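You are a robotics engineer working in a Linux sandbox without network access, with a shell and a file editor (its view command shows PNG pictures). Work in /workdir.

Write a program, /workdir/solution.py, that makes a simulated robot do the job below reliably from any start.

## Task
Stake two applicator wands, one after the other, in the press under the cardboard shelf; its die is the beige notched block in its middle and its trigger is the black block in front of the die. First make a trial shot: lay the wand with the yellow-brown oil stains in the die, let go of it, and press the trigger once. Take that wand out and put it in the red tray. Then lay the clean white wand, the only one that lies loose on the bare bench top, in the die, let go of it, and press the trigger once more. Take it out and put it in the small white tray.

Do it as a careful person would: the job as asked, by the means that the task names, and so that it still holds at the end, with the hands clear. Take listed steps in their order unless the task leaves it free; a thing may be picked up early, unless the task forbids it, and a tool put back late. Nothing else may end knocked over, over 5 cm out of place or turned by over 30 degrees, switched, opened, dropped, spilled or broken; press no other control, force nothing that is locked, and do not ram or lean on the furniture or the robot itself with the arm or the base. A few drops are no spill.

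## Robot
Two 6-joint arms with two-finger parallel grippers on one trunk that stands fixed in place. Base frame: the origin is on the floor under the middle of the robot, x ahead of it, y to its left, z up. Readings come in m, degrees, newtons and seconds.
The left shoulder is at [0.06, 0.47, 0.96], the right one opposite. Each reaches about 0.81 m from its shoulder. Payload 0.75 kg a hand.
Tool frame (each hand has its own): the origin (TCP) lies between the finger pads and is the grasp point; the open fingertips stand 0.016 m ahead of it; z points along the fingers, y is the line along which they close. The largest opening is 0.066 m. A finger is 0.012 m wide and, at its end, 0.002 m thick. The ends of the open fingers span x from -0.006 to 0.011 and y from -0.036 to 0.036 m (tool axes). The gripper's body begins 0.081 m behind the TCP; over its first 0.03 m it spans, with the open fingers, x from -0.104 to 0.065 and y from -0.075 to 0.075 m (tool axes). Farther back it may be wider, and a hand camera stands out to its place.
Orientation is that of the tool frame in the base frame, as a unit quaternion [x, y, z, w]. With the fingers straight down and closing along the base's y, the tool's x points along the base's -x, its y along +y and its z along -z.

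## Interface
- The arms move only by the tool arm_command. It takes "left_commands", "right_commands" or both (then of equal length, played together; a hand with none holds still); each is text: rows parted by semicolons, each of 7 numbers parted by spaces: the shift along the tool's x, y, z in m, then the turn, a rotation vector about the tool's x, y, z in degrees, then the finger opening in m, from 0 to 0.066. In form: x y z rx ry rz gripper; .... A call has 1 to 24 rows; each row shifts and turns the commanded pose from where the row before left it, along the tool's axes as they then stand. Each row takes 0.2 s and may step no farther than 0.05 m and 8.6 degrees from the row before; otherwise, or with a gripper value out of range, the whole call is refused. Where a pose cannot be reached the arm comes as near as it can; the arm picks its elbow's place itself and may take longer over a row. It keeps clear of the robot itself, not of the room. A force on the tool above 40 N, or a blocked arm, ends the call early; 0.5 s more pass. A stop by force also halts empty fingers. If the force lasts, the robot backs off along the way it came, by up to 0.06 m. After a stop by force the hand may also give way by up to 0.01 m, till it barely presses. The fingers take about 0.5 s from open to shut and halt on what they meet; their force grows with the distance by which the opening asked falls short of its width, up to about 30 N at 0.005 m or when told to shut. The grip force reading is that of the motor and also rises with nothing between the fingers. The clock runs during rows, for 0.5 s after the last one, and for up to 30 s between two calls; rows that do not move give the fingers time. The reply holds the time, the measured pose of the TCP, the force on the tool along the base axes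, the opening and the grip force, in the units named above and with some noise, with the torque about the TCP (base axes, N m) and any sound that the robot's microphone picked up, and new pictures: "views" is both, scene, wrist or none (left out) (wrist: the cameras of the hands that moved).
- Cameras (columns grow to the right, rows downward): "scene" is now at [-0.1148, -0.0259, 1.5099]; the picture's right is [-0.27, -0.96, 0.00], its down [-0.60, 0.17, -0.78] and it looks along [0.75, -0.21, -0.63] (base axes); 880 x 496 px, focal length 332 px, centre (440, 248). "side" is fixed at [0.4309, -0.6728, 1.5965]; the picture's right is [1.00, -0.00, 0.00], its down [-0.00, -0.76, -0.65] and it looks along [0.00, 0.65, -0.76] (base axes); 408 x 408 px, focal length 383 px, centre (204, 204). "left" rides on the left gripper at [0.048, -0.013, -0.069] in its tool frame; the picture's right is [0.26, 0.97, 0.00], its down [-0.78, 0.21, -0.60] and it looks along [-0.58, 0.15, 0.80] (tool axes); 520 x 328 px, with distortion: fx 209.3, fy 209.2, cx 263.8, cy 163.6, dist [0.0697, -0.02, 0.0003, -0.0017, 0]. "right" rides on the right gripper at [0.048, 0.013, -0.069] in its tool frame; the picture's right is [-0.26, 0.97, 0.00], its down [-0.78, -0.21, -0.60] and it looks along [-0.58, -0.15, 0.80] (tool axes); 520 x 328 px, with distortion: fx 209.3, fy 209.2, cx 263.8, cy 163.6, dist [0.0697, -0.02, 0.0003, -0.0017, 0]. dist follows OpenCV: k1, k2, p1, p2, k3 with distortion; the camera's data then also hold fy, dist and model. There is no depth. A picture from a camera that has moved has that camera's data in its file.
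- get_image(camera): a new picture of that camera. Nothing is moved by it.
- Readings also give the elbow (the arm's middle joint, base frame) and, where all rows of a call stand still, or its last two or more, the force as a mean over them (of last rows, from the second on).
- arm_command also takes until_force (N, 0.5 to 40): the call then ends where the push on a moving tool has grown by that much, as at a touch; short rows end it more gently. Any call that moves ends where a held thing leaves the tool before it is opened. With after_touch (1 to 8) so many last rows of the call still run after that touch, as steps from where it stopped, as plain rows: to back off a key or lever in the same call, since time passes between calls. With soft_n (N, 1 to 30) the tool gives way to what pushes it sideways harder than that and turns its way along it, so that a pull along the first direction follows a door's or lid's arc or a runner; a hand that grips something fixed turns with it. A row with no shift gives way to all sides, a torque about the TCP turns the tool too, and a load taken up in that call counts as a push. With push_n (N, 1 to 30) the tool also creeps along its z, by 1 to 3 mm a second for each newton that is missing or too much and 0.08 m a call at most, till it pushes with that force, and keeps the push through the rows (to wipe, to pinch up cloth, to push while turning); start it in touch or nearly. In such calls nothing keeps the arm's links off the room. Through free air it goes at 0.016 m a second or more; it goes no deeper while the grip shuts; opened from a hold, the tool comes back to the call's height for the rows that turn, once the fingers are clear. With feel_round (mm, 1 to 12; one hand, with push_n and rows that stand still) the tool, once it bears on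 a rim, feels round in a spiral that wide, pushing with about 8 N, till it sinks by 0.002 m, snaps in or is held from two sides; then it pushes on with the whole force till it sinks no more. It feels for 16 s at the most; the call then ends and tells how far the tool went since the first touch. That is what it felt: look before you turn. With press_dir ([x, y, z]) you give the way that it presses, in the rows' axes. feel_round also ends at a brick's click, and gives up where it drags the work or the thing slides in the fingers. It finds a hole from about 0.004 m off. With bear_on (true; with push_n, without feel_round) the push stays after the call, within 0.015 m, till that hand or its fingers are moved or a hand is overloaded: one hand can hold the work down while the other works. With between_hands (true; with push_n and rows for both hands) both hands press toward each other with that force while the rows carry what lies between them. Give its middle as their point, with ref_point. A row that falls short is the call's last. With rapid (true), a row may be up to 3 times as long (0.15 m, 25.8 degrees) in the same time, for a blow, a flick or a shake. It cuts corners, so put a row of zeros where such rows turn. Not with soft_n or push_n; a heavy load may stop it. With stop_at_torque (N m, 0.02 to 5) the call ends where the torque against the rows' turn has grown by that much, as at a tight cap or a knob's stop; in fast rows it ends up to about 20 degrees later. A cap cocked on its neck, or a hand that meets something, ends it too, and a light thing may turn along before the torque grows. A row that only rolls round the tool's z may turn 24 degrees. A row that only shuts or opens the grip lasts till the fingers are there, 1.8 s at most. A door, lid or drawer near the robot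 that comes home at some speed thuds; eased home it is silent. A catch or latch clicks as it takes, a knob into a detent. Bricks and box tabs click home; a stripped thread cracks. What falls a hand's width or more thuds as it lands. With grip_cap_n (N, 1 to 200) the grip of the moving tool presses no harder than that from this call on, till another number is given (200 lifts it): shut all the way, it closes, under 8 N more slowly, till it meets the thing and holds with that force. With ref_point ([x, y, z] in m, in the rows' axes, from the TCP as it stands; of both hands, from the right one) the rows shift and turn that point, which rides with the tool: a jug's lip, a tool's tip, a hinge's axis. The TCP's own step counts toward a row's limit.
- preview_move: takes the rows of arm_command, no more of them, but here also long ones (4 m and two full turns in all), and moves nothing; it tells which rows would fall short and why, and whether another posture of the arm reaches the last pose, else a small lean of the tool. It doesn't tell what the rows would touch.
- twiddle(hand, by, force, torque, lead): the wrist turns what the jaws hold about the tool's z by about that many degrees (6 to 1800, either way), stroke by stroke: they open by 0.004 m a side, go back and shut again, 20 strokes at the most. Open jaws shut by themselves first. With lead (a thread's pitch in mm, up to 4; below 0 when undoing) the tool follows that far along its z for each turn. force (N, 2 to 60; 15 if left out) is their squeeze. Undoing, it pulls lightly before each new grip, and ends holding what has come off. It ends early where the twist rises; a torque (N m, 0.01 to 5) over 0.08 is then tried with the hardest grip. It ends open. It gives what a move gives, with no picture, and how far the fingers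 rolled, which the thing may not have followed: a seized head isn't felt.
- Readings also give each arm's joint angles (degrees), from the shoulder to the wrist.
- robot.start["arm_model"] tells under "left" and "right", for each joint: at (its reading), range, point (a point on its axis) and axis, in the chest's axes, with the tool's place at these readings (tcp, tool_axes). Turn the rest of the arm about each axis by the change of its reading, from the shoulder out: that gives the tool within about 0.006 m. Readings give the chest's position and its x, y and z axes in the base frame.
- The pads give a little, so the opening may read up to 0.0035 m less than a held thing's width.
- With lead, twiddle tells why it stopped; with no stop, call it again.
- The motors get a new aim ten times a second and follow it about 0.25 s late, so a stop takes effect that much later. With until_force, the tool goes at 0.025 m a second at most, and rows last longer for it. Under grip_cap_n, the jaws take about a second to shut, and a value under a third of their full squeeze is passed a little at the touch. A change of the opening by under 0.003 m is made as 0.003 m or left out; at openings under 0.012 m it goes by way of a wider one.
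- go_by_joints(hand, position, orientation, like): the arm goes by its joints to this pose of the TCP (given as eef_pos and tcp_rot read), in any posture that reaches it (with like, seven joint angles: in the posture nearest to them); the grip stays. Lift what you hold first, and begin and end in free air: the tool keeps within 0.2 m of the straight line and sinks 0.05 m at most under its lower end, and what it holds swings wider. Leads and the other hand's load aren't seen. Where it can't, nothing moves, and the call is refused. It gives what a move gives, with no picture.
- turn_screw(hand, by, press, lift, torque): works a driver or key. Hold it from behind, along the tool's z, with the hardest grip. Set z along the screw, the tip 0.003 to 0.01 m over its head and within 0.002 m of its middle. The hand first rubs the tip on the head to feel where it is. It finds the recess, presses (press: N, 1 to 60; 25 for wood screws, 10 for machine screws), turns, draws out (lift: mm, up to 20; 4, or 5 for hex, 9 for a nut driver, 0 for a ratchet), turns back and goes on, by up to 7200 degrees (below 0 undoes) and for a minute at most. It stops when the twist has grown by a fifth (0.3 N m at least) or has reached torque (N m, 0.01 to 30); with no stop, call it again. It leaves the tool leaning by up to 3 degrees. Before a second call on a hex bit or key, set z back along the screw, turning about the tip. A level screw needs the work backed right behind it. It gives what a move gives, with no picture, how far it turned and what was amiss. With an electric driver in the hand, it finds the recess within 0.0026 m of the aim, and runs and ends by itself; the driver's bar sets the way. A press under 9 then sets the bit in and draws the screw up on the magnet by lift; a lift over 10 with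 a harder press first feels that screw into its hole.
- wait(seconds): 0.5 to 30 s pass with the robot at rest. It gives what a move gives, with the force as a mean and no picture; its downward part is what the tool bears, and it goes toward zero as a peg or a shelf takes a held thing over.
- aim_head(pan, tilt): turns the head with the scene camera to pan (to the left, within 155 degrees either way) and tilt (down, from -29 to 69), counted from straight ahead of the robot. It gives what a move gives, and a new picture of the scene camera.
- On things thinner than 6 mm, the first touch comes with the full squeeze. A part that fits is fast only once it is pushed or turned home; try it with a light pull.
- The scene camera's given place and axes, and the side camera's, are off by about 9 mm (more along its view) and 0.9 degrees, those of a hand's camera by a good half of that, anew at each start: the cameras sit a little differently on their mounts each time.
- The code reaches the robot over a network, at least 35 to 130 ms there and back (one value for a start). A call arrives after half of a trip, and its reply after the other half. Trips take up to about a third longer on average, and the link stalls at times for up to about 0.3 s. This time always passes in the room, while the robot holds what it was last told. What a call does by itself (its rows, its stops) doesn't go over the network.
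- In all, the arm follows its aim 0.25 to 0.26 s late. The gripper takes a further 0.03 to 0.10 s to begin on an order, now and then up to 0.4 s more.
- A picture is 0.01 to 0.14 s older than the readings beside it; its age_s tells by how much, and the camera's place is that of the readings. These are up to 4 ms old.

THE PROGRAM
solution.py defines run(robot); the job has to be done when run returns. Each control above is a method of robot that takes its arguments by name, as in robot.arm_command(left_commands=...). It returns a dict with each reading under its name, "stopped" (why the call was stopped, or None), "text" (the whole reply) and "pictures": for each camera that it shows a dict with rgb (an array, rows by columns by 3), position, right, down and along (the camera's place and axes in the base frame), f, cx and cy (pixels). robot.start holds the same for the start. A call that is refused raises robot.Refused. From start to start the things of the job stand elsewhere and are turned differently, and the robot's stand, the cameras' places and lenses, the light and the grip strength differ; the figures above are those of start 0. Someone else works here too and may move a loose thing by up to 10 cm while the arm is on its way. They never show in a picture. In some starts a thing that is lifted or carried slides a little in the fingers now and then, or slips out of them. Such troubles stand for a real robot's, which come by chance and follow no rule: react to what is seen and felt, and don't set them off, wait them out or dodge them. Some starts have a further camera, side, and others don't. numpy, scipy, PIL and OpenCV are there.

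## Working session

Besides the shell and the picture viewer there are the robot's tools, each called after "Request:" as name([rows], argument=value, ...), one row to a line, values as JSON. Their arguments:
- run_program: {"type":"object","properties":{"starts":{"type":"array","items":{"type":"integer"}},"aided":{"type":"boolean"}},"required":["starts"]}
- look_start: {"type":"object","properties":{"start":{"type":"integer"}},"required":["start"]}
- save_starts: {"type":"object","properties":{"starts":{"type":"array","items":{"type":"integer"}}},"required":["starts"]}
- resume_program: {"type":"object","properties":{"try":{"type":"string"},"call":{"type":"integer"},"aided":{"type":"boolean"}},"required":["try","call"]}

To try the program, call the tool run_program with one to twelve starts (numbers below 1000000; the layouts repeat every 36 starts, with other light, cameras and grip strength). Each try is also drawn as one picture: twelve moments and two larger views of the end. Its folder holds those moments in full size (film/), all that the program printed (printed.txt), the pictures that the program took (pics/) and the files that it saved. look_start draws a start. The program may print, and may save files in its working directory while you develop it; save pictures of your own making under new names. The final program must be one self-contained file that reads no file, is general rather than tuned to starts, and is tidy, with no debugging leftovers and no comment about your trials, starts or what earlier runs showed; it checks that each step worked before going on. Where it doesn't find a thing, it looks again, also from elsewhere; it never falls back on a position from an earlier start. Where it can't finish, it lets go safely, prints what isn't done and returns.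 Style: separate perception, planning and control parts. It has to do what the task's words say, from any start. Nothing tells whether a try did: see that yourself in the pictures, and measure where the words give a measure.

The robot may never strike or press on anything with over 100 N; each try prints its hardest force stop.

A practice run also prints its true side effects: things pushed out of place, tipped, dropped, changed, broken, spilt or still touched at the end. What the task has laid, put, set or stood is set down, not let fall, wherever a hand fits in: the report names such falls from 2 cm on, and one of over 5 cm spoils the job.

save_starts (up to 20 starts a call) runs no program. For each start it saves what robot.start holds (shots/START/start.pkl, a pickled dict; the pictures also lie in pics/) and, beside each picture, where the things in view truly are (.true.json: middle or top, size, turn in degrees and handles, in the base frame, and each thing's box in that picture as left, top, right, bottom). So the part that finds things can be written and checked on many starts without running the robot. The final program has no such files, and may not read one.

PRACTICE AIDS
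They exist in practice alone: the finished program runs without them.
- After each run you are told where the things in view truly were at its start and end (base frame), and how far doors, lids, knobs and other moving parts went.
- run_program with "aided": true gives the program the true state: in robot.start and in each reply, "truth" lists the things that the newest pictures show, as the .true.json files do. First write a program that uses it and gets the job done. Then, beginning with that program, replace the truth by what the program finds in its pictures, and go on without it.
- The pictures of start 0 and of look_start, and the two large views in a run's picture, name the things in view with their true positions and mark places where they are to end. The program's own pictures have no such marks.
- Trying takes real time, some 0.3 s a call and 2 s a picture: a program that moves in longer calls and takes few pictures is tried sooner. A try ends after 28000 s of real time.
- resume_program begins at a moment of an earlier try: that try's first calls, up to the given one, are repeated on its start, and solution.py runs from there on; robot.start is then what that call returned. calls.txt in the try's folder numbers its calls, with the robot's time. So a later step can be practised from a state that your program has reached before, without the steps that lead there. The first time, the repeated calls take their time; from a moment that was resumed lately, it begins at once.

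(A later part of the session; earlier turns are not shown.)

Request:
run_program(starts=[41008,41010,41011,41012,41013,41015], aided=true)

```text
start 41008: the program ran to its end; ended at 719 s after 380 calls; force stops 0; side effects: none; picture: runs/030_start41008/film.png
truly, at the start (base frame, m): oil-stained wand middle [0.465, -0.247, 0.759], turned 0.0 degrees; middle press die top [0.485, 0.057, 0.787], turned -90.0 degrees; middle press trigger middle [0.474, 0.045, 0.785], slid to -0.0 (shut 0.0, open 0.003); reject tray middle [0.584, -0.36, 0.767], turned -56.0 degrees; applicator wand middle [0.494, 0.366, 0.759], turned -71.0 degrees; weighing tray middle [0.622, 0.421, 0.76], turned 180.0 degrees; flocked tip middle [0.461, 0.355, 0.759], turned -71.0 degrees; masking tape roll middle [0.604, 0.308, 0.803], turned -20.0 degrees; staking pin middle [0.511, -0.022, 0.796], slid to -0.0 (shut 0.0, open 0.006); wand stem middle [0.696, 0.219, 0.905], turned 128.0 degrees; staking pin middle [0.511, 0.111, 0.796], slid to -0.0 (shut 0.0, open 0.006); wide tape roll middle [0.603, 0.306, 0.772], turned -70.0 degrees; wand stem middle [0.694, 0.195, 0.905], turned -72.0 degrees; wand stem middle [0.708, 0.17, 0.905], turned 118.0 degrees; square bottle cap middle [0.485, 0.477, 0.763], turned -42.0 degrees; wand stem middle [0.696, 0.102, 0.905], turned 146.0 degrees
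truly, at the end (base frame, m): oil-stained wand middle [0.592, -0.357, 0.762], turned 83.0 degrees; middle press die top [0.485, 0.057, 0.787], turned -90.0 degrees; middle press trigger middle [0.474, 0.045, 0.785], slid to -0.0 (shut 0.0, open 0.003); reject tray middle [0.584, -0.36, 0.767], turned -56.0 degrees; applicator wand middle [0.613, 0.409, 0.763], turned -85.0 degrees; weighing tray middle [0.622, 0.421, 0.76], turned 179.0 degrees; square bottle cap middle [0.485, 0.477, 0.763], turned -42.0 degrees; masking tape roll middle [0.604, 0.308, 0.803], turned -20.0 degrees; wide tape roll middle [0.603, 0.306, 0.772], turned -70.0 degrees; staking pin middle [0.511, 0.111, 0.796], slid to -0.0 (shut 0.0, open 0.006); wand stem middle [0.696, 0.219, 0.905], turned 128.0 degrees; fan head middle [0.542, 0.672, 0.878], turned to -0.0 degrees (shut 0.0, open 45.0); flocked tip middle [0.648, 0.412, 0.763], turned -85.0 degrees; wand stem middle [0.694, 0.195, 0.905], turned -72.0 degrees; tissue pack middle [0.617, 0.552, 0.767], turned -8.0 degrees; wand stem middle [0.708, 0.17, 0.905], turned 118.0 degrees
truly, parts that move: middle press trigger slides from 0 (shut) to 3 (open) mm: -0 at the start, -0 to 3 on the way, -0 at the end; staking pin slides from 0 (shut) to 6 (open) mm: -0 at the start, -0 to 4.9 on the way, -0 at the end; fan head turns from 0 (shut) to 45 (open) degrees: -0 at the start, -0 to -0 on the way, -0 at the end; fan rotor turns from 0 (shut) to 360 (open) degrees: 0 at the start, 0 to 0 on the way, 0 at the end; middle press air lever turns from 90 (shut) to 0 (open) degrees: 0 at the start, 0 to 0 on the way, 0 at the end; fan switch slides from 0 (shut) to 12 (open) mm: 0 at the start, 0 to 0 on the way, 0 at the end; stapler arm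 turns from 0 (shut) to 9 (open) degrees: -0 at the start, -0 to -0 on the way, -0 at the end
scenario [('right', 'rise', 1, 1), ('left', 'rise', 1, 0.5)] | DROP#55 at ([ -17.7 -295.2   58.1] h-1.0 d-0.3) | oil-stained wand: the wand slipped out of the fingers | die#98 [ 2  0 46] t90 | die#100 [ 2  0 46] t90 | CLICK#111 | die#119 [ 2  0 46] t90 | tray#150 [ 107 -414   12] t97 | DROP#213 at ([  7.3 340.2  30.4] h29.5 d-0.4) | clean wand: the wand slipped out of the fingers | die#272 [-6 -5 49] t79 | die#310 [ 1 -2 46] t90 | die#313 [ 1 -2 46] t90 | CLICK#327 | die#338 [ 1 -1 46] t90 | tray#379 [128 352  13] t90 | both wands are staked and in their trays | calls 380 cpu 96

start 41010: the program ran to its end; ended at 751 s after 284 calls; force stops 0; side effects: wand on the floor; wand/cap on the floor; picture: runs/030_start41010/film.png
truly, at the start (base frame, m): oil-stained wand middle [0.465, -0.297, 0.759], turned 0.0 degrees; middle press die top [0.485, 0.007, 0.787], turned -90.0 degrees; middle press trigger middle [0.474, -0.005, 0.785], slid to -0.0 (shut 0.0, open 0.003); reject tray middle [0.602, -0.394, 0.767], turned 112.0 degrees; applicator wand middle [0.494, 0.316, 0.759], turned -71.0 degrees; weighing tray middle [0.6, 0.385, 0.76], turned 0.0 degrees; staking pin middle [0.511, 0.061, 0.796], slid to -0.0 (shut 0.0, open 0.006); flocked tip middle [0.461, 0.305, 0.759], turned -71.0 degrees; staking pin middle [0.511, -0.072, 0.796], slid to -0.0 (shut 0.0, open 0.006); flocked tip middle [0.465, -0.332, 0.759], turned 0.0 degrees; masking tape roll middle [0.604, 0.258, 0.803], turned -20.0 degrees; wand stem middle [0.696, 0.169, 0.905], turned 128.0 degrees; wide tape roll middle [0.603, 0.256, 0.772], turned -70.0 degrees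; wand stem middle [0.708, 0.12, 0.905], turned 118.0 degrees; square bottle cap middle [0.485, 0.427, 0.763], turned -42.0 degrees; wand stem middle [0.694, 0.145, 0.905], turned -72.0 degrees
truly, at the end (base frame, m): oil-stained wand middle [0.587, -0.374, 0.763], turned 82.0 degrees; middle press die top [0.485, 0.007, 0.787], turned -90.0 degrees; middle press trigger middle [0.474, -0.005, 0.785], slid to -0.0 (shut 0.0, open 0.003); reject tray middle [0.602, -0.394, 0.767], turned 112.0 degrees; applicator wand middle [0.426, 0.191, 0.008], turned 52.0 degrees; weighing tray middle [0.6, 0.385, 0.76], turned 0.0 degrees; square bottle cap middle [0.485, 0.427, 0.763], turned -42.0 degrees; masking tape roll middle [0.604, 0.258, 0.803], turned -20.0 degrees; staking pin middle [0.511, -0.072, 0.796], slid to -0.0 (shut 0.0, open 0.006); wide tape roll middle [0.603, 0.256, 0.772], turned -70.0 degrees; staking pin middle [0.511, 0.061, 0.796], slid to -0.0 (shut 0.0, open 0.006); flocked tip middle [0.621, -0.379, 0.763], turned 81.0 degrees; wand stem middle [0.696, 0.169, 0.905], turned 128.0 degrees; fan head middle [0.542, 0.622, 0.878], turned to -0.0 degrees (shut 0.0, open 45.0); wand stem middle [0.694, 0.145, 0.905], turned -72.0 degrees; tissue pack middle [0.617, 0.502, 0.767], turned -8.0 degrees
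truly, parts that move: middle press trigger slides from 0 (shut) to 3 (open) mm: -0 at the start, -0 to 2.1 on the way, -0 at the end; staking pin slides from 0 (shut) to 6 (open) mm: -0 at the start, -0 to 4.9 on the way, -0 at the end; fan head turns from 0 (shut) to 45 (open) degrees: -0 at the start, -0 to -0 on the way, -0 at the end; fan rotor turns from 0 (shut) to 360 (open) degrees: 0 at the start, 0 to 0 on the way, 0 at the end; middle press air lever turns from 90 (shut) to 0 (open) degrees: 0 at the start, 0 to 0 on the way, 0 at the end; fan switch slides from 0 (shut) to 12 (open) mm: 0 at the start, 0 to 0 on the way, 0 at the end; stapler arm turns from 0 (shut) to 9 (open) degrees: -0 at the start, -0 to -0 on the way, -0 at the end
scenario [('right', 'travel', 0, 0.5), ('left', 'travel', 0, 0.5)] | DROP#33 at ([ -15.3 -292.1   58.3] h-45.7 d3.5) | oil-stained wand: the wand slipped out of the fingers | die#79 [ 2 -1 46] t90 | die#81 [ 2 -1 46] t90 | CLICK#92 | die#103 [ 2  0 46] t90 | tray#134 [ 102 -381   13] t90 | DROP#169 at ([-26.5 320.2  64.2] h133.1 d-30.8) | #171 !! None heard: thud, thud | clean wand: the wand slipped out of the fingers | clean wand: the wand was not found | clean wand: the wand was not found | clean wand: the wand was not found | clean wand: the wand was not found | clean wand: the wand was not found | clean wand: the wand was not found | clean wand: the wand was not found | giving up: the clean wand did not get through the press | not done: stake the clean wand with one shot (0 heard); put the clean wand in the white tray | calls 284 cpu 301

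start 41011: the program ran to its end; ended at 970 s after 404 calls; force stops 0; side effects: wand on the floor; wand/cap on the floor; wand was dropped, not set down; picture: runs/030_start41011/film.png
truly, at the start (base frame, m): oil-stained wand middle [0.465, -0.347, 0.759], turned 0.0 degrees; middle press die top [0.485, -0.043, 0.787], turned -90.0 degrees; middle press trigger middle [0.474, -0.055, 0.785], slid to -0.0 (shut 0.0, open 0.003); reject tray middle [0.612, -0.391, 0.767], turned 72.0 degrees; applicator wand middle [0.494, 0.266, 0.759], turned -71.0 degrees; weighing tray middle [0.6, 0.335, 0.76], turned 0.0 degrees; staking pin middle [0.511, -0.122, 0.796], slid to -0.0 (shut 0.0, open 0.006); staking pin middle [0.511, 0.011, 0.796], slid to -0.0 (shut 0.0, open 0.006); wand stem middle [0.696, 0.002, 0.905], turned 146.0 degrees; masking tape roll middle [0.604, 0.208, 0.803], turned -20.0 degrees; wand stem middle [0.696, 0.119, 0.905], turned 128.0 degrees; wand stem middle [0.721, 0.001, 0.905], turned 178.0 degrees; wide tape roll middle [0.603, 0.206, 0.772], turned -70.0 degrees; wand stem middle [0.708, 0.07, 0.905], turned 118.0 degrees
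truly, at the end (base frame, m): oil-stained wand middle [0.603, -0.41, 0.762], turned 81.0 degrees; middle press die top [0.485, -0.043, 0.787], turned -90.0 degrees; middle press trigger middle [0.474, -0.055, 0.785], slid to -0.0 (shut 0.0, open 0.003); reject tray middle [0.612, -0.391, 0.767], turned 72.0 degrees; applicator wand middle [0.227, 0.316, 0.009], turned -36.0 degrees; weighing tray middle [0.6, 0.335, 0.76], turned 0.0 degrees; square bottle cap middle [0.485, 0.377, 0.763], turned -42.0 degrees; masking tape roll middle [0.604, 0.208, 0.803], turned -20.0 degrees; staking pin middle [0.511, -0.122, 0.796], slid to -0.0 (shut 0.0, open 0.006); wide tape roll middle [0.603, 0.206, 0.772], turned -70.0 degrees; staking pin middle [0.511, 0.011, 0.796], slid to -0.0 (shut 0.0, open 0.006); wand stem middle [0.696, 0.119, 0.905], turned 128.0 degrees; fan head middle [0.542, 0.572, 0.878], turned to -0.0 degrees (shut 0.0, open 45.0); flocked tip middle [0.637, -0.415, 0.758], turned 81.0 degrees; fan rotor middle [0.542, 0.578, 0.88], turned to 0.0 degrees (shut 0.0, open 360.0); wand stem middle [0.694, 0.095, 0.905], turned -72.0 degrees
truly, parts that move: middle press trigger slides from 0 (shut) to 3 (open) mm: -0 at the start, -0 to 2.6 on the way, -0 at the end; staking pin slides from 0 (shut) to 6 (open) mm: -0 at the start, -0 to 4.9 on the way, -0 at the end; fan head turns from 0 (shut) to 45 (open) degrees: -0 at the start, -0 to -0 on the way, -0 at the end; fan rotor turns from 0 (shut) to 360 (open) degrees: 0 at the start, 0 to 0 on the way, 0 at the end; middle press air lever turns from 90 (shut) to 0 (open) degrees: 0 at the start, 0 to 0 on the way, 0 at the end; fan switch slides from 0 (shut) to 12 (open) mm: 0 at the start, 0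 to 0 on the way, 0 at the end; stapler arm turns from 0 (shut) to 9 (open) degrees: -0 at the start, -0 to -0 on the way, -0 at the end
scenario [('right', 'travel', 2, 0.8), ('left', 'travel', 2, 1)] | die#90 [ 1  0 46] t90 | die#92 [ 1  0 46] t90 | CLICK#103 | die#115 [ 2  0 46] t90 | DROP#131 at ([ -69.2 -358.5  171.6] h-24.5 d-2.0) | #132 !! None heard: thud | oil-stained wand: the wand slipped out of the fingers | die#136 [  57 -446    9] t90 | tray#176 [ 118 -367   12] t97 | die#256 [ 2  1 46] t90 | die#259 [ 2  1 46] t90 | CLICK#269 | die#280 [ 2  0 46] t90 | DROP#293 at ([-83.1 453.  192.3] h29.8 d-2.5) | #294 !! None heard: thud, thud | clean wand: the wand slipped out of the fingers | die#298 [-258  359 -741] t90 | clean wand: the wand was not found | die#313 [-258  359 -741] t90 | clean wand: the wand was not found | die#328 [-258  359 -741] t90 | clean wand: the wand was not found | die#344 [-258  359 -741] t90 | clean wand: the wand was not found | die#359 [-258  359 -741] t90 | clean wand: the wand was not found | die#374 [-258  359 -741] t90 | clean wand: the wand was not found | die#390 [-258  359 -741] t90 | clean wand: the wand was not found | not done: put the clean wand in the white tray | calls 404 cpu 338

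start 41012: the program ran to its end; ended at 593 s after 186 calls; force stops 0; side effects: stained wand on the floor; stained wand/cap on the floor; picture: runs/030_start41012/film.png
truly, at the start (base frame, m): oil-stained wand middle [0.515, -0.347, 0.759], turned 0.0 degrees; middle press die top [0.535, -0.043, 0.787], turned -90.0 degrees; middle press trigger middle [0.524, -0.055, 0.785], slid to -0.0 (shut 0.0, open 0.003); reject tray middle [0.714, -0.452, 0.767], turned 142.0 degrees; applicator wand middle [0.545, 0.266, 0.759], turned -71.0 degrees; weighing tray middle [0.65, 0.335, 0.76], turned 0.0 degrees; staking pin middle [0.561, 0.011, 0.796], slid to -0.0 (shut 0.0, open 0.006)
truly, at the end (base frame, m): oil-stained wand middle [0.036, -0.329, 0.009], turned -51.0 degrees; middle press die top [0.535, -0.043, 0.787], turned -90.0 degrees; middle press trigger middle [0.524, -0.055, 0.785], slid to -0.0 (shut 0.0, open 0.003); reject tray middle [0.714, -0.452, 0.767], turned 142.0 degrees; applicator wand middle [0.545, 0.266, 0.759], turned -71.0 degrees; weighing tray middle [0.65, 0.335, 0.76], turned 0.0 degrees; staking pin middle [0.561, -0.122, 0.796], slid to -0.0 (shut 0.0, open 0.006); fan head middle [0.592, 0.572, 0.878], turned to -0.0 degrees (shut 0.0, open 45.0); fan rotor middle [0.592, 0.578, 0.88], turned to 0.0 degrees (shut 0.0, open 360.0); square bottle cap middle [0.535, 0.377, 0.763], turned -42.0 degrees; staking pin middle [0.561, 0.011, 0.796], slid to -0.0 (shut 0.0, open 0.006)
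truly, parts that move: middle press trigger slides from 0 (shut) to 3 (open) mm: -0 at the start, -0 to -0 on the way, -0 at the end; staking pin slides from 0 (shut) to 6 (open) mm: -0 at the start, -0 to -0 on the way, -0 at the end; fan head turns from 0 (shut) to 45 (open) degrees: -0 at the start, -0 to -0 on the way, -0 at the end; fan rotor turns from 0 (shut) to 360 (open) degrees: 0 at the start, 0 to 0 on the way, 0 at the end; middle press air lever turns from 90 (shut) to 0 (open) degrees: 0 at the start, 0 to 0 on the way, 0 at the end
scenario [('right', 'travel', 1, 0.7), ('left', 'travel', 2, 0.2)] | DROP#61 at ([ -37.4 -102.3  132.7] h-1.9 d-0.1) | #62 !! None heard: thud, thud, thud, thud | oil-stained wand: the wand slipped out of the fingers | die#68 [-499 -286 -741] t90 | oil-stained wand: the wand was not found | die#85 [-499 -286 -741] t90 | oil-stained wand: the wand was not found | die#102 [-499 -286 -741] t90 | oil-stained wand: the wand was not found | die#119 [-499 -286 -741] t90 | oil-stained wand: the right hand has no way to turn the wand | die#136 [-499 -286 -741] t90 | oil-stained wand: the wand was not found | die#153 [-499 -286 -741] t90 | oil-stained wand: the wand was not found | die#170 [-499 -286 -741] t90 | oil-stained wand: the wand was not found | giving up: the oil-stained wand did not get through the press | not done: stake the oil-stained wand with one shot (0 heard); put the oil-stained wand in the red tray; stake the clean wand with one shot (0 heard); put the clean wand in the white tray | calls 186 cpu 252

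start 41013: the program ran to its end; ended at 567 s after 284 calls; force stops 0; side effects: none; picture: runs/030_start41013/film.png
truly, at the start (base frame, m): oil-stained wand middle [0.465, -0.347, 0.759], turned 0.0 degrees; middle press die top [0.485, -0.043, 0.787], turned -90.0 degrees; middle press trigger middle [0.474, -0.055, 0.785], slid to -0.0 (shut 0.0, open 0.003); reject tray middle [0.581, -0.401, 0.767], turned -31.0 degrees; applicator wand middle [0.495, 0.266, 0.759], turned -71.0 degrees; weighing tray middle [0.6, 0.335, 0.76], turned 0.0 degrees; flocked tip middle [0.465, -0.382, 0.759], turned 0.0 degrees; flocked tip middle [0.461, 0.255, 0.759], turned -71.0 degrees; masking tape roll middle [0.604, 0.208, 0.803], turned -20.0 degrees; wand stem middle [0.696, 0.119, 0.905], turned 128.0 degrees; wide tape roll middle [0.603, 0.206, 0.772], turned -70.0 degrees; wand stem middle [0.696, 0.002, 0.905], turned 146.0 degrees; wand stem middle [0.708, 0.069, 0.905], turned 118.0 degrees; wand stem middle [0.694, 0.095, 0.905], turned -72.0 degrees; square bottle cap middle [0.485, 0.377, 0.763], turned -42.0 degrees; wand stem middle [0.721, 0.001, 0.905], turned 178.0 degrees
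truly, at the end (base frame, m): oil-stained wand middle [0.556, -0.389, 0.762], turned 107.0 degrees; middle press die top [0.485, -0.043, 0.787], turned -90.0 degrees; middle press trigger middle [0.474, -0.055, 0.785], slid to -0.0 (shut 0.0, open 0.003); reject tray middle [0.581, -0.401, 0.767], turned -31.0 degrees; applicator wand middle [0.576, 0.354, 0.763], turned -100.0 degrees; weighing tray middle [0.6, 0.335, 0.76], turned 0.0 degrees; square bottle cap middle [0.485, 0.377, 0.763], turned -42.0 degrees; masking tape roll middle [0.604, 0.208, 0.803], turned -20.0 degrees; wide tape roll middle [0.603, 0.206, 0.772], turned -70.0 degrees; staking pin middle [0.511, 0.011, 0.796], slid to -0.0 (shut 0.0, open 0.006); flocked tip middle [0.61, 0.348, 0.763], turned -101.0 degrees; fan head middle [0.542, 0.572, 0.878], turned to -0.0 degrees (shut 0.0, open 45.0); wand stem middle [0.696, 0.119, 0.905], turned 128.0 degrees; fan rotor middle [0.542, 0.578, 0.88], turned to 0.0 degrees (shut 0.0, open 360.0); tissue pack middle [0.617, 0.452, 0.767], turned -8.0 degrees; wand stem middle [0.694, 0.095, 0.905], turned -72.0 degrees
truly, parts that move: middle press trigger slides from 0 (shut) to 3 (open) mm: -0 at the start, -0 to 3 on the way, -0 at the end; fan head turns from 0 (shut) to 45 (open) degrees: -0 at the start, -0 to -0 on the way, -0 at the end; fan rotor turns from 0 (shut) to 360 (open) degrees: 0 at the start, 0 to 0 on the way, 0 at the end; staking pin slides from 0 (shut) to 6 (open) mm: -0 at the start, -0 to 4.9 on the way, -0 at the end; middle press air lever turns from 90 (shut) to 0 (open) degrees: 0 at the start, 0 to 0 on the way, 0 at the end; fan switch slides from 0 (shut) to 12 (open) mm: 0 at the start, 0 to 0 on the way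, 0 at the end
scenario [('right', 'travel', 3, 1), ('left', 'travel', 3, 1)] | die#88 [ 2  1 46] t90 | die#90 [ 2  1 46] t90 | CLICK#103 | die#114 [ 2  0 46] t90 | DROP#133 at ([  57.7 -347.2   62.2] h-1.0 d9.9) | oil-stained wand: the wand slipped out of the fingers | die#138 [  71 -346   12] t96 | die#229 [ 1 -1 46] t90 | die#232 [ 1 -1 46] t90 | CLICK#243 | die#256 [ 1  0 46] t90 | DROP#274 at ([ 48.4 372.4  57.4] h0.5 d0.2) | clean wand: the wand slipped out of the fingers | die#279 [ 91 397  13] t90 | both wands are staked and in their trays | calls 284 cpu 78

start 41015: the program ran to its end; ended at 988 s after 360 calls; force stops 0; side effects: wand on the floor; wand/cap on the floor; wand was dropped, not set down; picture: runs/030_start41015/film.png
truly, at the start (base frame, m): oil-stained wand middle [0.515, -0.397, 0.759], turned 0.0 degrees; middle press die top [0.535, -0.093, 0.787], turned -90.0 degrees; middle press trigger middle [0.524, -0.105, 0.785], slid to -0.0 (shut 0.0, open 0.003); reject tray middle [0.612, -0.439, 0.767], turned 84.0 degrees; applicator wand middle [0.545, 0.216, 0.759], turned -71.0 degrees; weighing tray middle [0.65, 0.285, 0.76], turned 0.0 degrees; staking pin middle [0.561, -0.172, 0.796], slid to -0.0 (shut 0.0, open 0.006); flocked tip middle [0.511, 0.205, 0.759], turned -71.0 degrees; masking tape roll middle [0.654, 0.158, 0.803], turned -20.0 degrees; square bottle cap middle [0.535, 0.327, 0.763], turned -42.0 degrees; wide tape roll middle [0.653, 0.156, 0.772], turned -70.0 degrees; wand stem middle [0.746, -0.048, 0.905], turned 146.0 degrees; wand stem middle [0.746, 0.069, 0.905], turned 128.0 degrees; wand stem middle [0.758, 0.019, 0.905], turned 118.0 degrees; wand stem middle [0.744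, 0.045, 0.905], turned -72.0 degrees; wand stem middle [0.771, -0.049, 0.905], turned 178.0 degrees
truly, at the end (base frame, m): oil-stained wand middle [0.609, -0.454, 0.762], turned 83.0 degrees; middle press die top [0.535, -0.093, 0.787], turned -90.0 degrees; middle press trigger middle [0.524, -0.105, 0.785], slid to -0.0 (shut 0.0, open 0.003); reject tray middle [0.612, -0.439, 0.767], turned 84.0 degrees; applicator wand middle [0.19, 0.215, 0.009], turned 164.0 degrees; weighing tray middle [0.65, 0.285, 0.76], turned 0.0 degrees; square bottle cap middle [0.535, 0.327, 0.763], turned -42.0 degrees; masking tape roll middle [0.654, 0.158, 0.803], turned -20.0 degrees; staking pin middle [0.561, -0.172, 0.796], slid to -0.0 (shut 0.0, open 0.006); wide tape roll middle [0.653, 0.156, 0.772], turned -70.0 degrees; flocked tip middle [0.643, -0.458, 0.758], turned 84.0 degrees; staking pin middle [0.561, -0.039, 0.796], slid to -0.0 (shut 0.0, open 0.006); wand stem middle [0.746, 0.069, 0.905], turned 128.0 degrees; fan head middle [0.592, 0.522, 0.878], turned to -0.0 degrees (shut 0.0, open 45.0); fan rotor middle [0.592, 0.528, 0.88], turned to 0.0 degrees (shut 0.0, open 360.0); wand stem middle [0.744, 0.045, 0.905], turned -72.0 degrees
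truly, parts that move: middle press trigger slides from 0 (shut) to 3 (open) mm: -0 at the start, -0 to 2 on the way, -0 at the end; staking pin slides from 0 (shut) to 6 (open) mm: -0 at the start, -0 to 4.9 on the way, -0 at the end; fan head turns from 0 (shut) to 45 (open) degrees: -0 at the start, -0 to -0 on the way, -0 at the end; fan rotor turns from 0 (shut) to 360 (open) degrees: 0 at the start, 0 to 0 on the way, 0 at the end; middle press air lever turns from 90 (shut) to 0 (open) degrees: 0 at the start, 0 to 0 on the way, 0 at the end; fan switch slides from 0 (shut) to 12 (open) mm: 0 at the start, 0 to 0 on the way, 0 at the end; stapler arm turns from 0 (shut) to 9 (open) degrees: -0 at the start, -0 to -0 on the way, -0 at the end
scenario [('right', 'travel', 2, 0.3), ('left', 'travel', 1, 0.6)] | die#79 [ 2  1 46] t90 | die#81 [ 2  1 46] t90 | CLICK#92 | die#102 [ 2  0 46] t90 | DROP#118 at ([-50.7 -94.5 115.2] h-7.5 d0.1) | #119 !! None heard: thud | oil-stained wand: the wand slipped out of the fingers | die#123 [ -51 -113   10] t87 | tray#169 [  74 -361   12] t97 | DROP#234 at ([-42.7 128.9 102.1] h11.8 d7.7) | #235 !! None heard: thud, thud, thud, thud | clean wand: the wand slipped out of the fingers | die#241 [-345  308 -741] t90 | clean wand: the wand was not found | die#258 [-345  308 -741] t90 | clean wand: the wand was not found | die#275 [-345  308 -741] t90 | clean wand: the wand was not found | die#292 [-345  308 -741] t90 | clean wand: the wand was not found | die#309 [-345  308 -741] t90 | clean wand: the wand was not found | die#326 [-345  308 -741] t90 | clean wand: the wand was not found | die#343 [-345  308 -741] t90 | clean wand: the wand was not found | giving up: the clean wand did not get through the press | not done: stake the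 clean wand with one shot (0 heard); put the clean wand in the white tray | calls 360 cpu 385
```

```bash
cd /workdir; sed -n '/DROP#213/,/#275/p' runs/030_start41008/trace.txt | grep -v "creep\|tray q" | cut -c1-175 | head -70
```

```text
DROP#213 at ([  7.3 340.2  30.4] h29.5 d-0.4)
clean wand: the wand slipped out of the fingers
== left get_clear #215
== left find_tray #216
   #217 travel(1) ([-90. 450. 200.] y30 p38 r0) err [ 1.3 -2.8  3.1] rot 0.8 e126
== left find_wand #218
   #219 travel(1) ([-40. 310. 130.] y5 p35 r0) err [-0.4 -0.5  1.8] rot 0.5 e120
   #220 lying q0.79 ([  6.5 340.8   9.8] h27.8 d0.6) true [ 25 348   9] err [-3.9  0.5  0.6] tilt 90 intool [-30.2 -27.9 128. ]
   looks_like False True
== left take_loose #220
   #221 travel(1) ([  5.4 323.6  60.2] y28 p40 r16) err [ 2.1 -1.5  2.8] rot 0.5 e101
   #222 lying q0.89 ([  7.4 340.7   7.3] h28.8 d-0.3) true [ 25 348   9] err [-3.1  0.6 -1.6] tilt 90 intool [-32.5  -1.6  50.9]
   #223 travel(1) ([ -8.3 349.6  60.2] y28 p40 r-16) err [ 2.4 -2.8  2.3] rot 0.5 e121
   #225 lying q0.88 ([  7.5 341.    7.3] h28.7 d-0.7) true [ 25 348   9] err [-3.   0.9 -1.5] tilt 90 intool [-29.4  -4.6  49.1]
   #225 lying q0.88 ([  7.6 340.8   9. ] h28.5 d-0.0) true [ 25 348   9] err [-2.9  0.7 -0. ] tilt 90 intool [-29.   -4.6  48.3]
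   #227 slide(1) ([ -0.3 336.5  40.3] y29 p40 r0) err [ 1.4 -1.2  2.9] rot 0.6 e111
   #228 lying q0.88 ([  7.7 340.4   8.9] h28.6 d-0.1) true [ 25 348   9] err [-2.9  0.3 -0. ] tilt 90 intool [-16.   -1.8  31.7]
   #231 sink(3) ([ -0.3 336.   27.2] y29 p40 r-0) err [-0.3 -0.6  0.3] rot 0.4 e111
   #232 lying q0.79 ([  7.8 340.3   9. ] h28.7 d-0.1) true [ 25 348   9] err [-2.7  0.2 -0. ] tilt 90 intool [-4.6 -0.2 20. ]
   #234 sink(2) ([ -0.2 336.   17.2] y29 p40 r0) err [1.3 0.2 0.8] rot 0.2 e111
   #235 lying q0.75 ([  7.8 340.5   9. ] h28.7 d-0.0) true [ 25 348   9] err [-2.7  0.4 -0. ] tilt 90 intool [ 0.4 -0.8 11.7]
   #236 fingers -> 17.5 force 10.5
   #237 lift_off(1) got [ 1.4 -0.1  2.2] e111
   #238 slide(1) ([  1.8 335.7  62.4] y29 p40 r-0) err [ 2.2 -1.8  2.1] rot 0.4 e111
   #239 held q0.79 ([ 10.1 337.4  56.9] h28.9 d0.2) true [ 27 346  56] err [-2.5 -0.6  0.8] tilt 90 intool [ 0.9  0.1 10.5]
   #239 held q0.77 ([ 10.3 337.4  55.8] h28.9 d-0.1) true [ 27 346  56] err [-2.2 -0.6 -0.2] tilt 90 intool [ 0.3  0.2 11.5]
== left lay_in_die #239
   #240 travel(1) ([-32.3   0.2 107.1] y-0 p35 r-0) err [ 0.1 -0.9  1.7] rot 0.3 e70
   #241 held q0.68 ([-25.4  -0.8 100.6] h0.5 d5.3) true [-10   1  97] err [ 1.1 -1.6  2. ] tilt 95 intool [ 0.9  0.1 10.4]
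   #241 held q0.62 ([-25.4  -0.9  99.5] h0.6 d4.7) true [-10   1  97] err [ 1.1 -1.7  1.1] tilt 95 intool [ 0.3  0.2 11.3]
   #241 press q0.65 tool ([-32.7   0.2 106.1] y-0 p35 r0)
   #242 slide(1) ([-26.5   0.3  84. ] y-1 p35 r-0) err [1.2 1.3 1.7] rot 0.5 e70
   #243 held q0.82 ([-16.9   1.7  77.2] h1.3 d-6.2) true [-3  2 77] err [2.5 0.1 2. ] tilt 95 intool [ 1.7 -0.1 11.9]
   #243 held q0.55 ([-18.1   1.3  76.8] h0.3 d4.7) true [-3  2 77] err [ 1.3 -0.6 -1.5] tilt 95 intool [ 0.5  0.3 11.4]
   #243 press q0.64 tool ([-25.4   1.3  86. ] y-0 p35 r0)
   #250 sink(7) ([-23.1   0.2  73. ] y-2 p24 r-0) err [-5.5 -1.4 -0.2] rot 5.0 e69
   #251 held q0.77 ([-22.   -2.2  64.2] h-4.1 d4.6) true [-8 -3 61] err [ 2.4 -0.3  1.9] tilt 103 intool [ 1.3 -0.4 11.5]
   #251 held q0.79 ([-21.8  -2.4  64.1] h-3.4 d2.5) true [-8 -3 61] err [ 2.7 -0.3  2.3] tilt 103 intool [ 1.4 -0.2 11.7]
   #251 press q0.63 tool ([-28.8  -1.3  73. ] y-4 p27 r-4)
   #258 sink(7) ([-20.3  -0.1  63. ] y-1 p24 r-0) err [-4.1 -1.1 -0.2] rot 5.3 e69
   #259 held q0.87 ([-18.5  -2.   54.1] h-3.4 d-1.7) true [-3 -3 54] err [1.  0.  0.6] tilt 91 intool [ 1.3 -0.2 10.5]
   #259 held q0.71 ([-19.   -2.2  53.2] h-4.2 d2.4) true [-3 -3 54] err [ 0.4 -0.4 -1.5] tilt 91 intool [ 0.4 -0.  11.1]
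   #259 press q0.65 tool ([-23.9  -1.2  63.2] y-3 p27 r-5)
   #266 sink(7) ([-19.1  -0.   62.8] y1 p24 r-0) err [-5.  -2.3  1.5] rot 6.2 e68
== left release #266
   #269 lift_off(2) got [ 1.3 -0.8  3. ] e68
   #270 slide(1) ([-23.    1.1 110.5] y-2 p27 r-5) err [ 1.5 -0.3  1.3] rot 0.4 e67
   #272 press q0.69 tool ([-21.9   0.3 113.5] y-2 p27 r-5)
   #272 lying q0.72 ([-23.   -4.9  46. ] h-3.6 d-0.0) true [-6 -5 49] err [-0.5 -1.  -3. ] tilt 79 intool [-31.8  -0.4  59.8]
   #272 lying q0.81 ([-21.6  -5.3  44.8] h-1.5 d-10.9) true [-6 -5 49] err [ 0.6 -0.7 -1.1] tilt 79 intool [-31.2  -0.1  61.5]
== left take_from_die #272
   #273 travel(1) ([-31.7 -19.9  95. ] y2 p46 r16) err [3.1 0.2 0.7] rot 0.4 e57
   #274 lying q0.91 ([-22.4  -5.3  46.1] h-0.9 d-10.2) true [-6 -5 49] err [-0.2 -0.6  0. ] tilt 79 intool [-33.1   0.4  39.7]
   #275 travel(1) ([-31.    9.4  95.1] y-5 p46 r-15) err [ 2.2 -0.6  1.9] rot 0.6 e89
```

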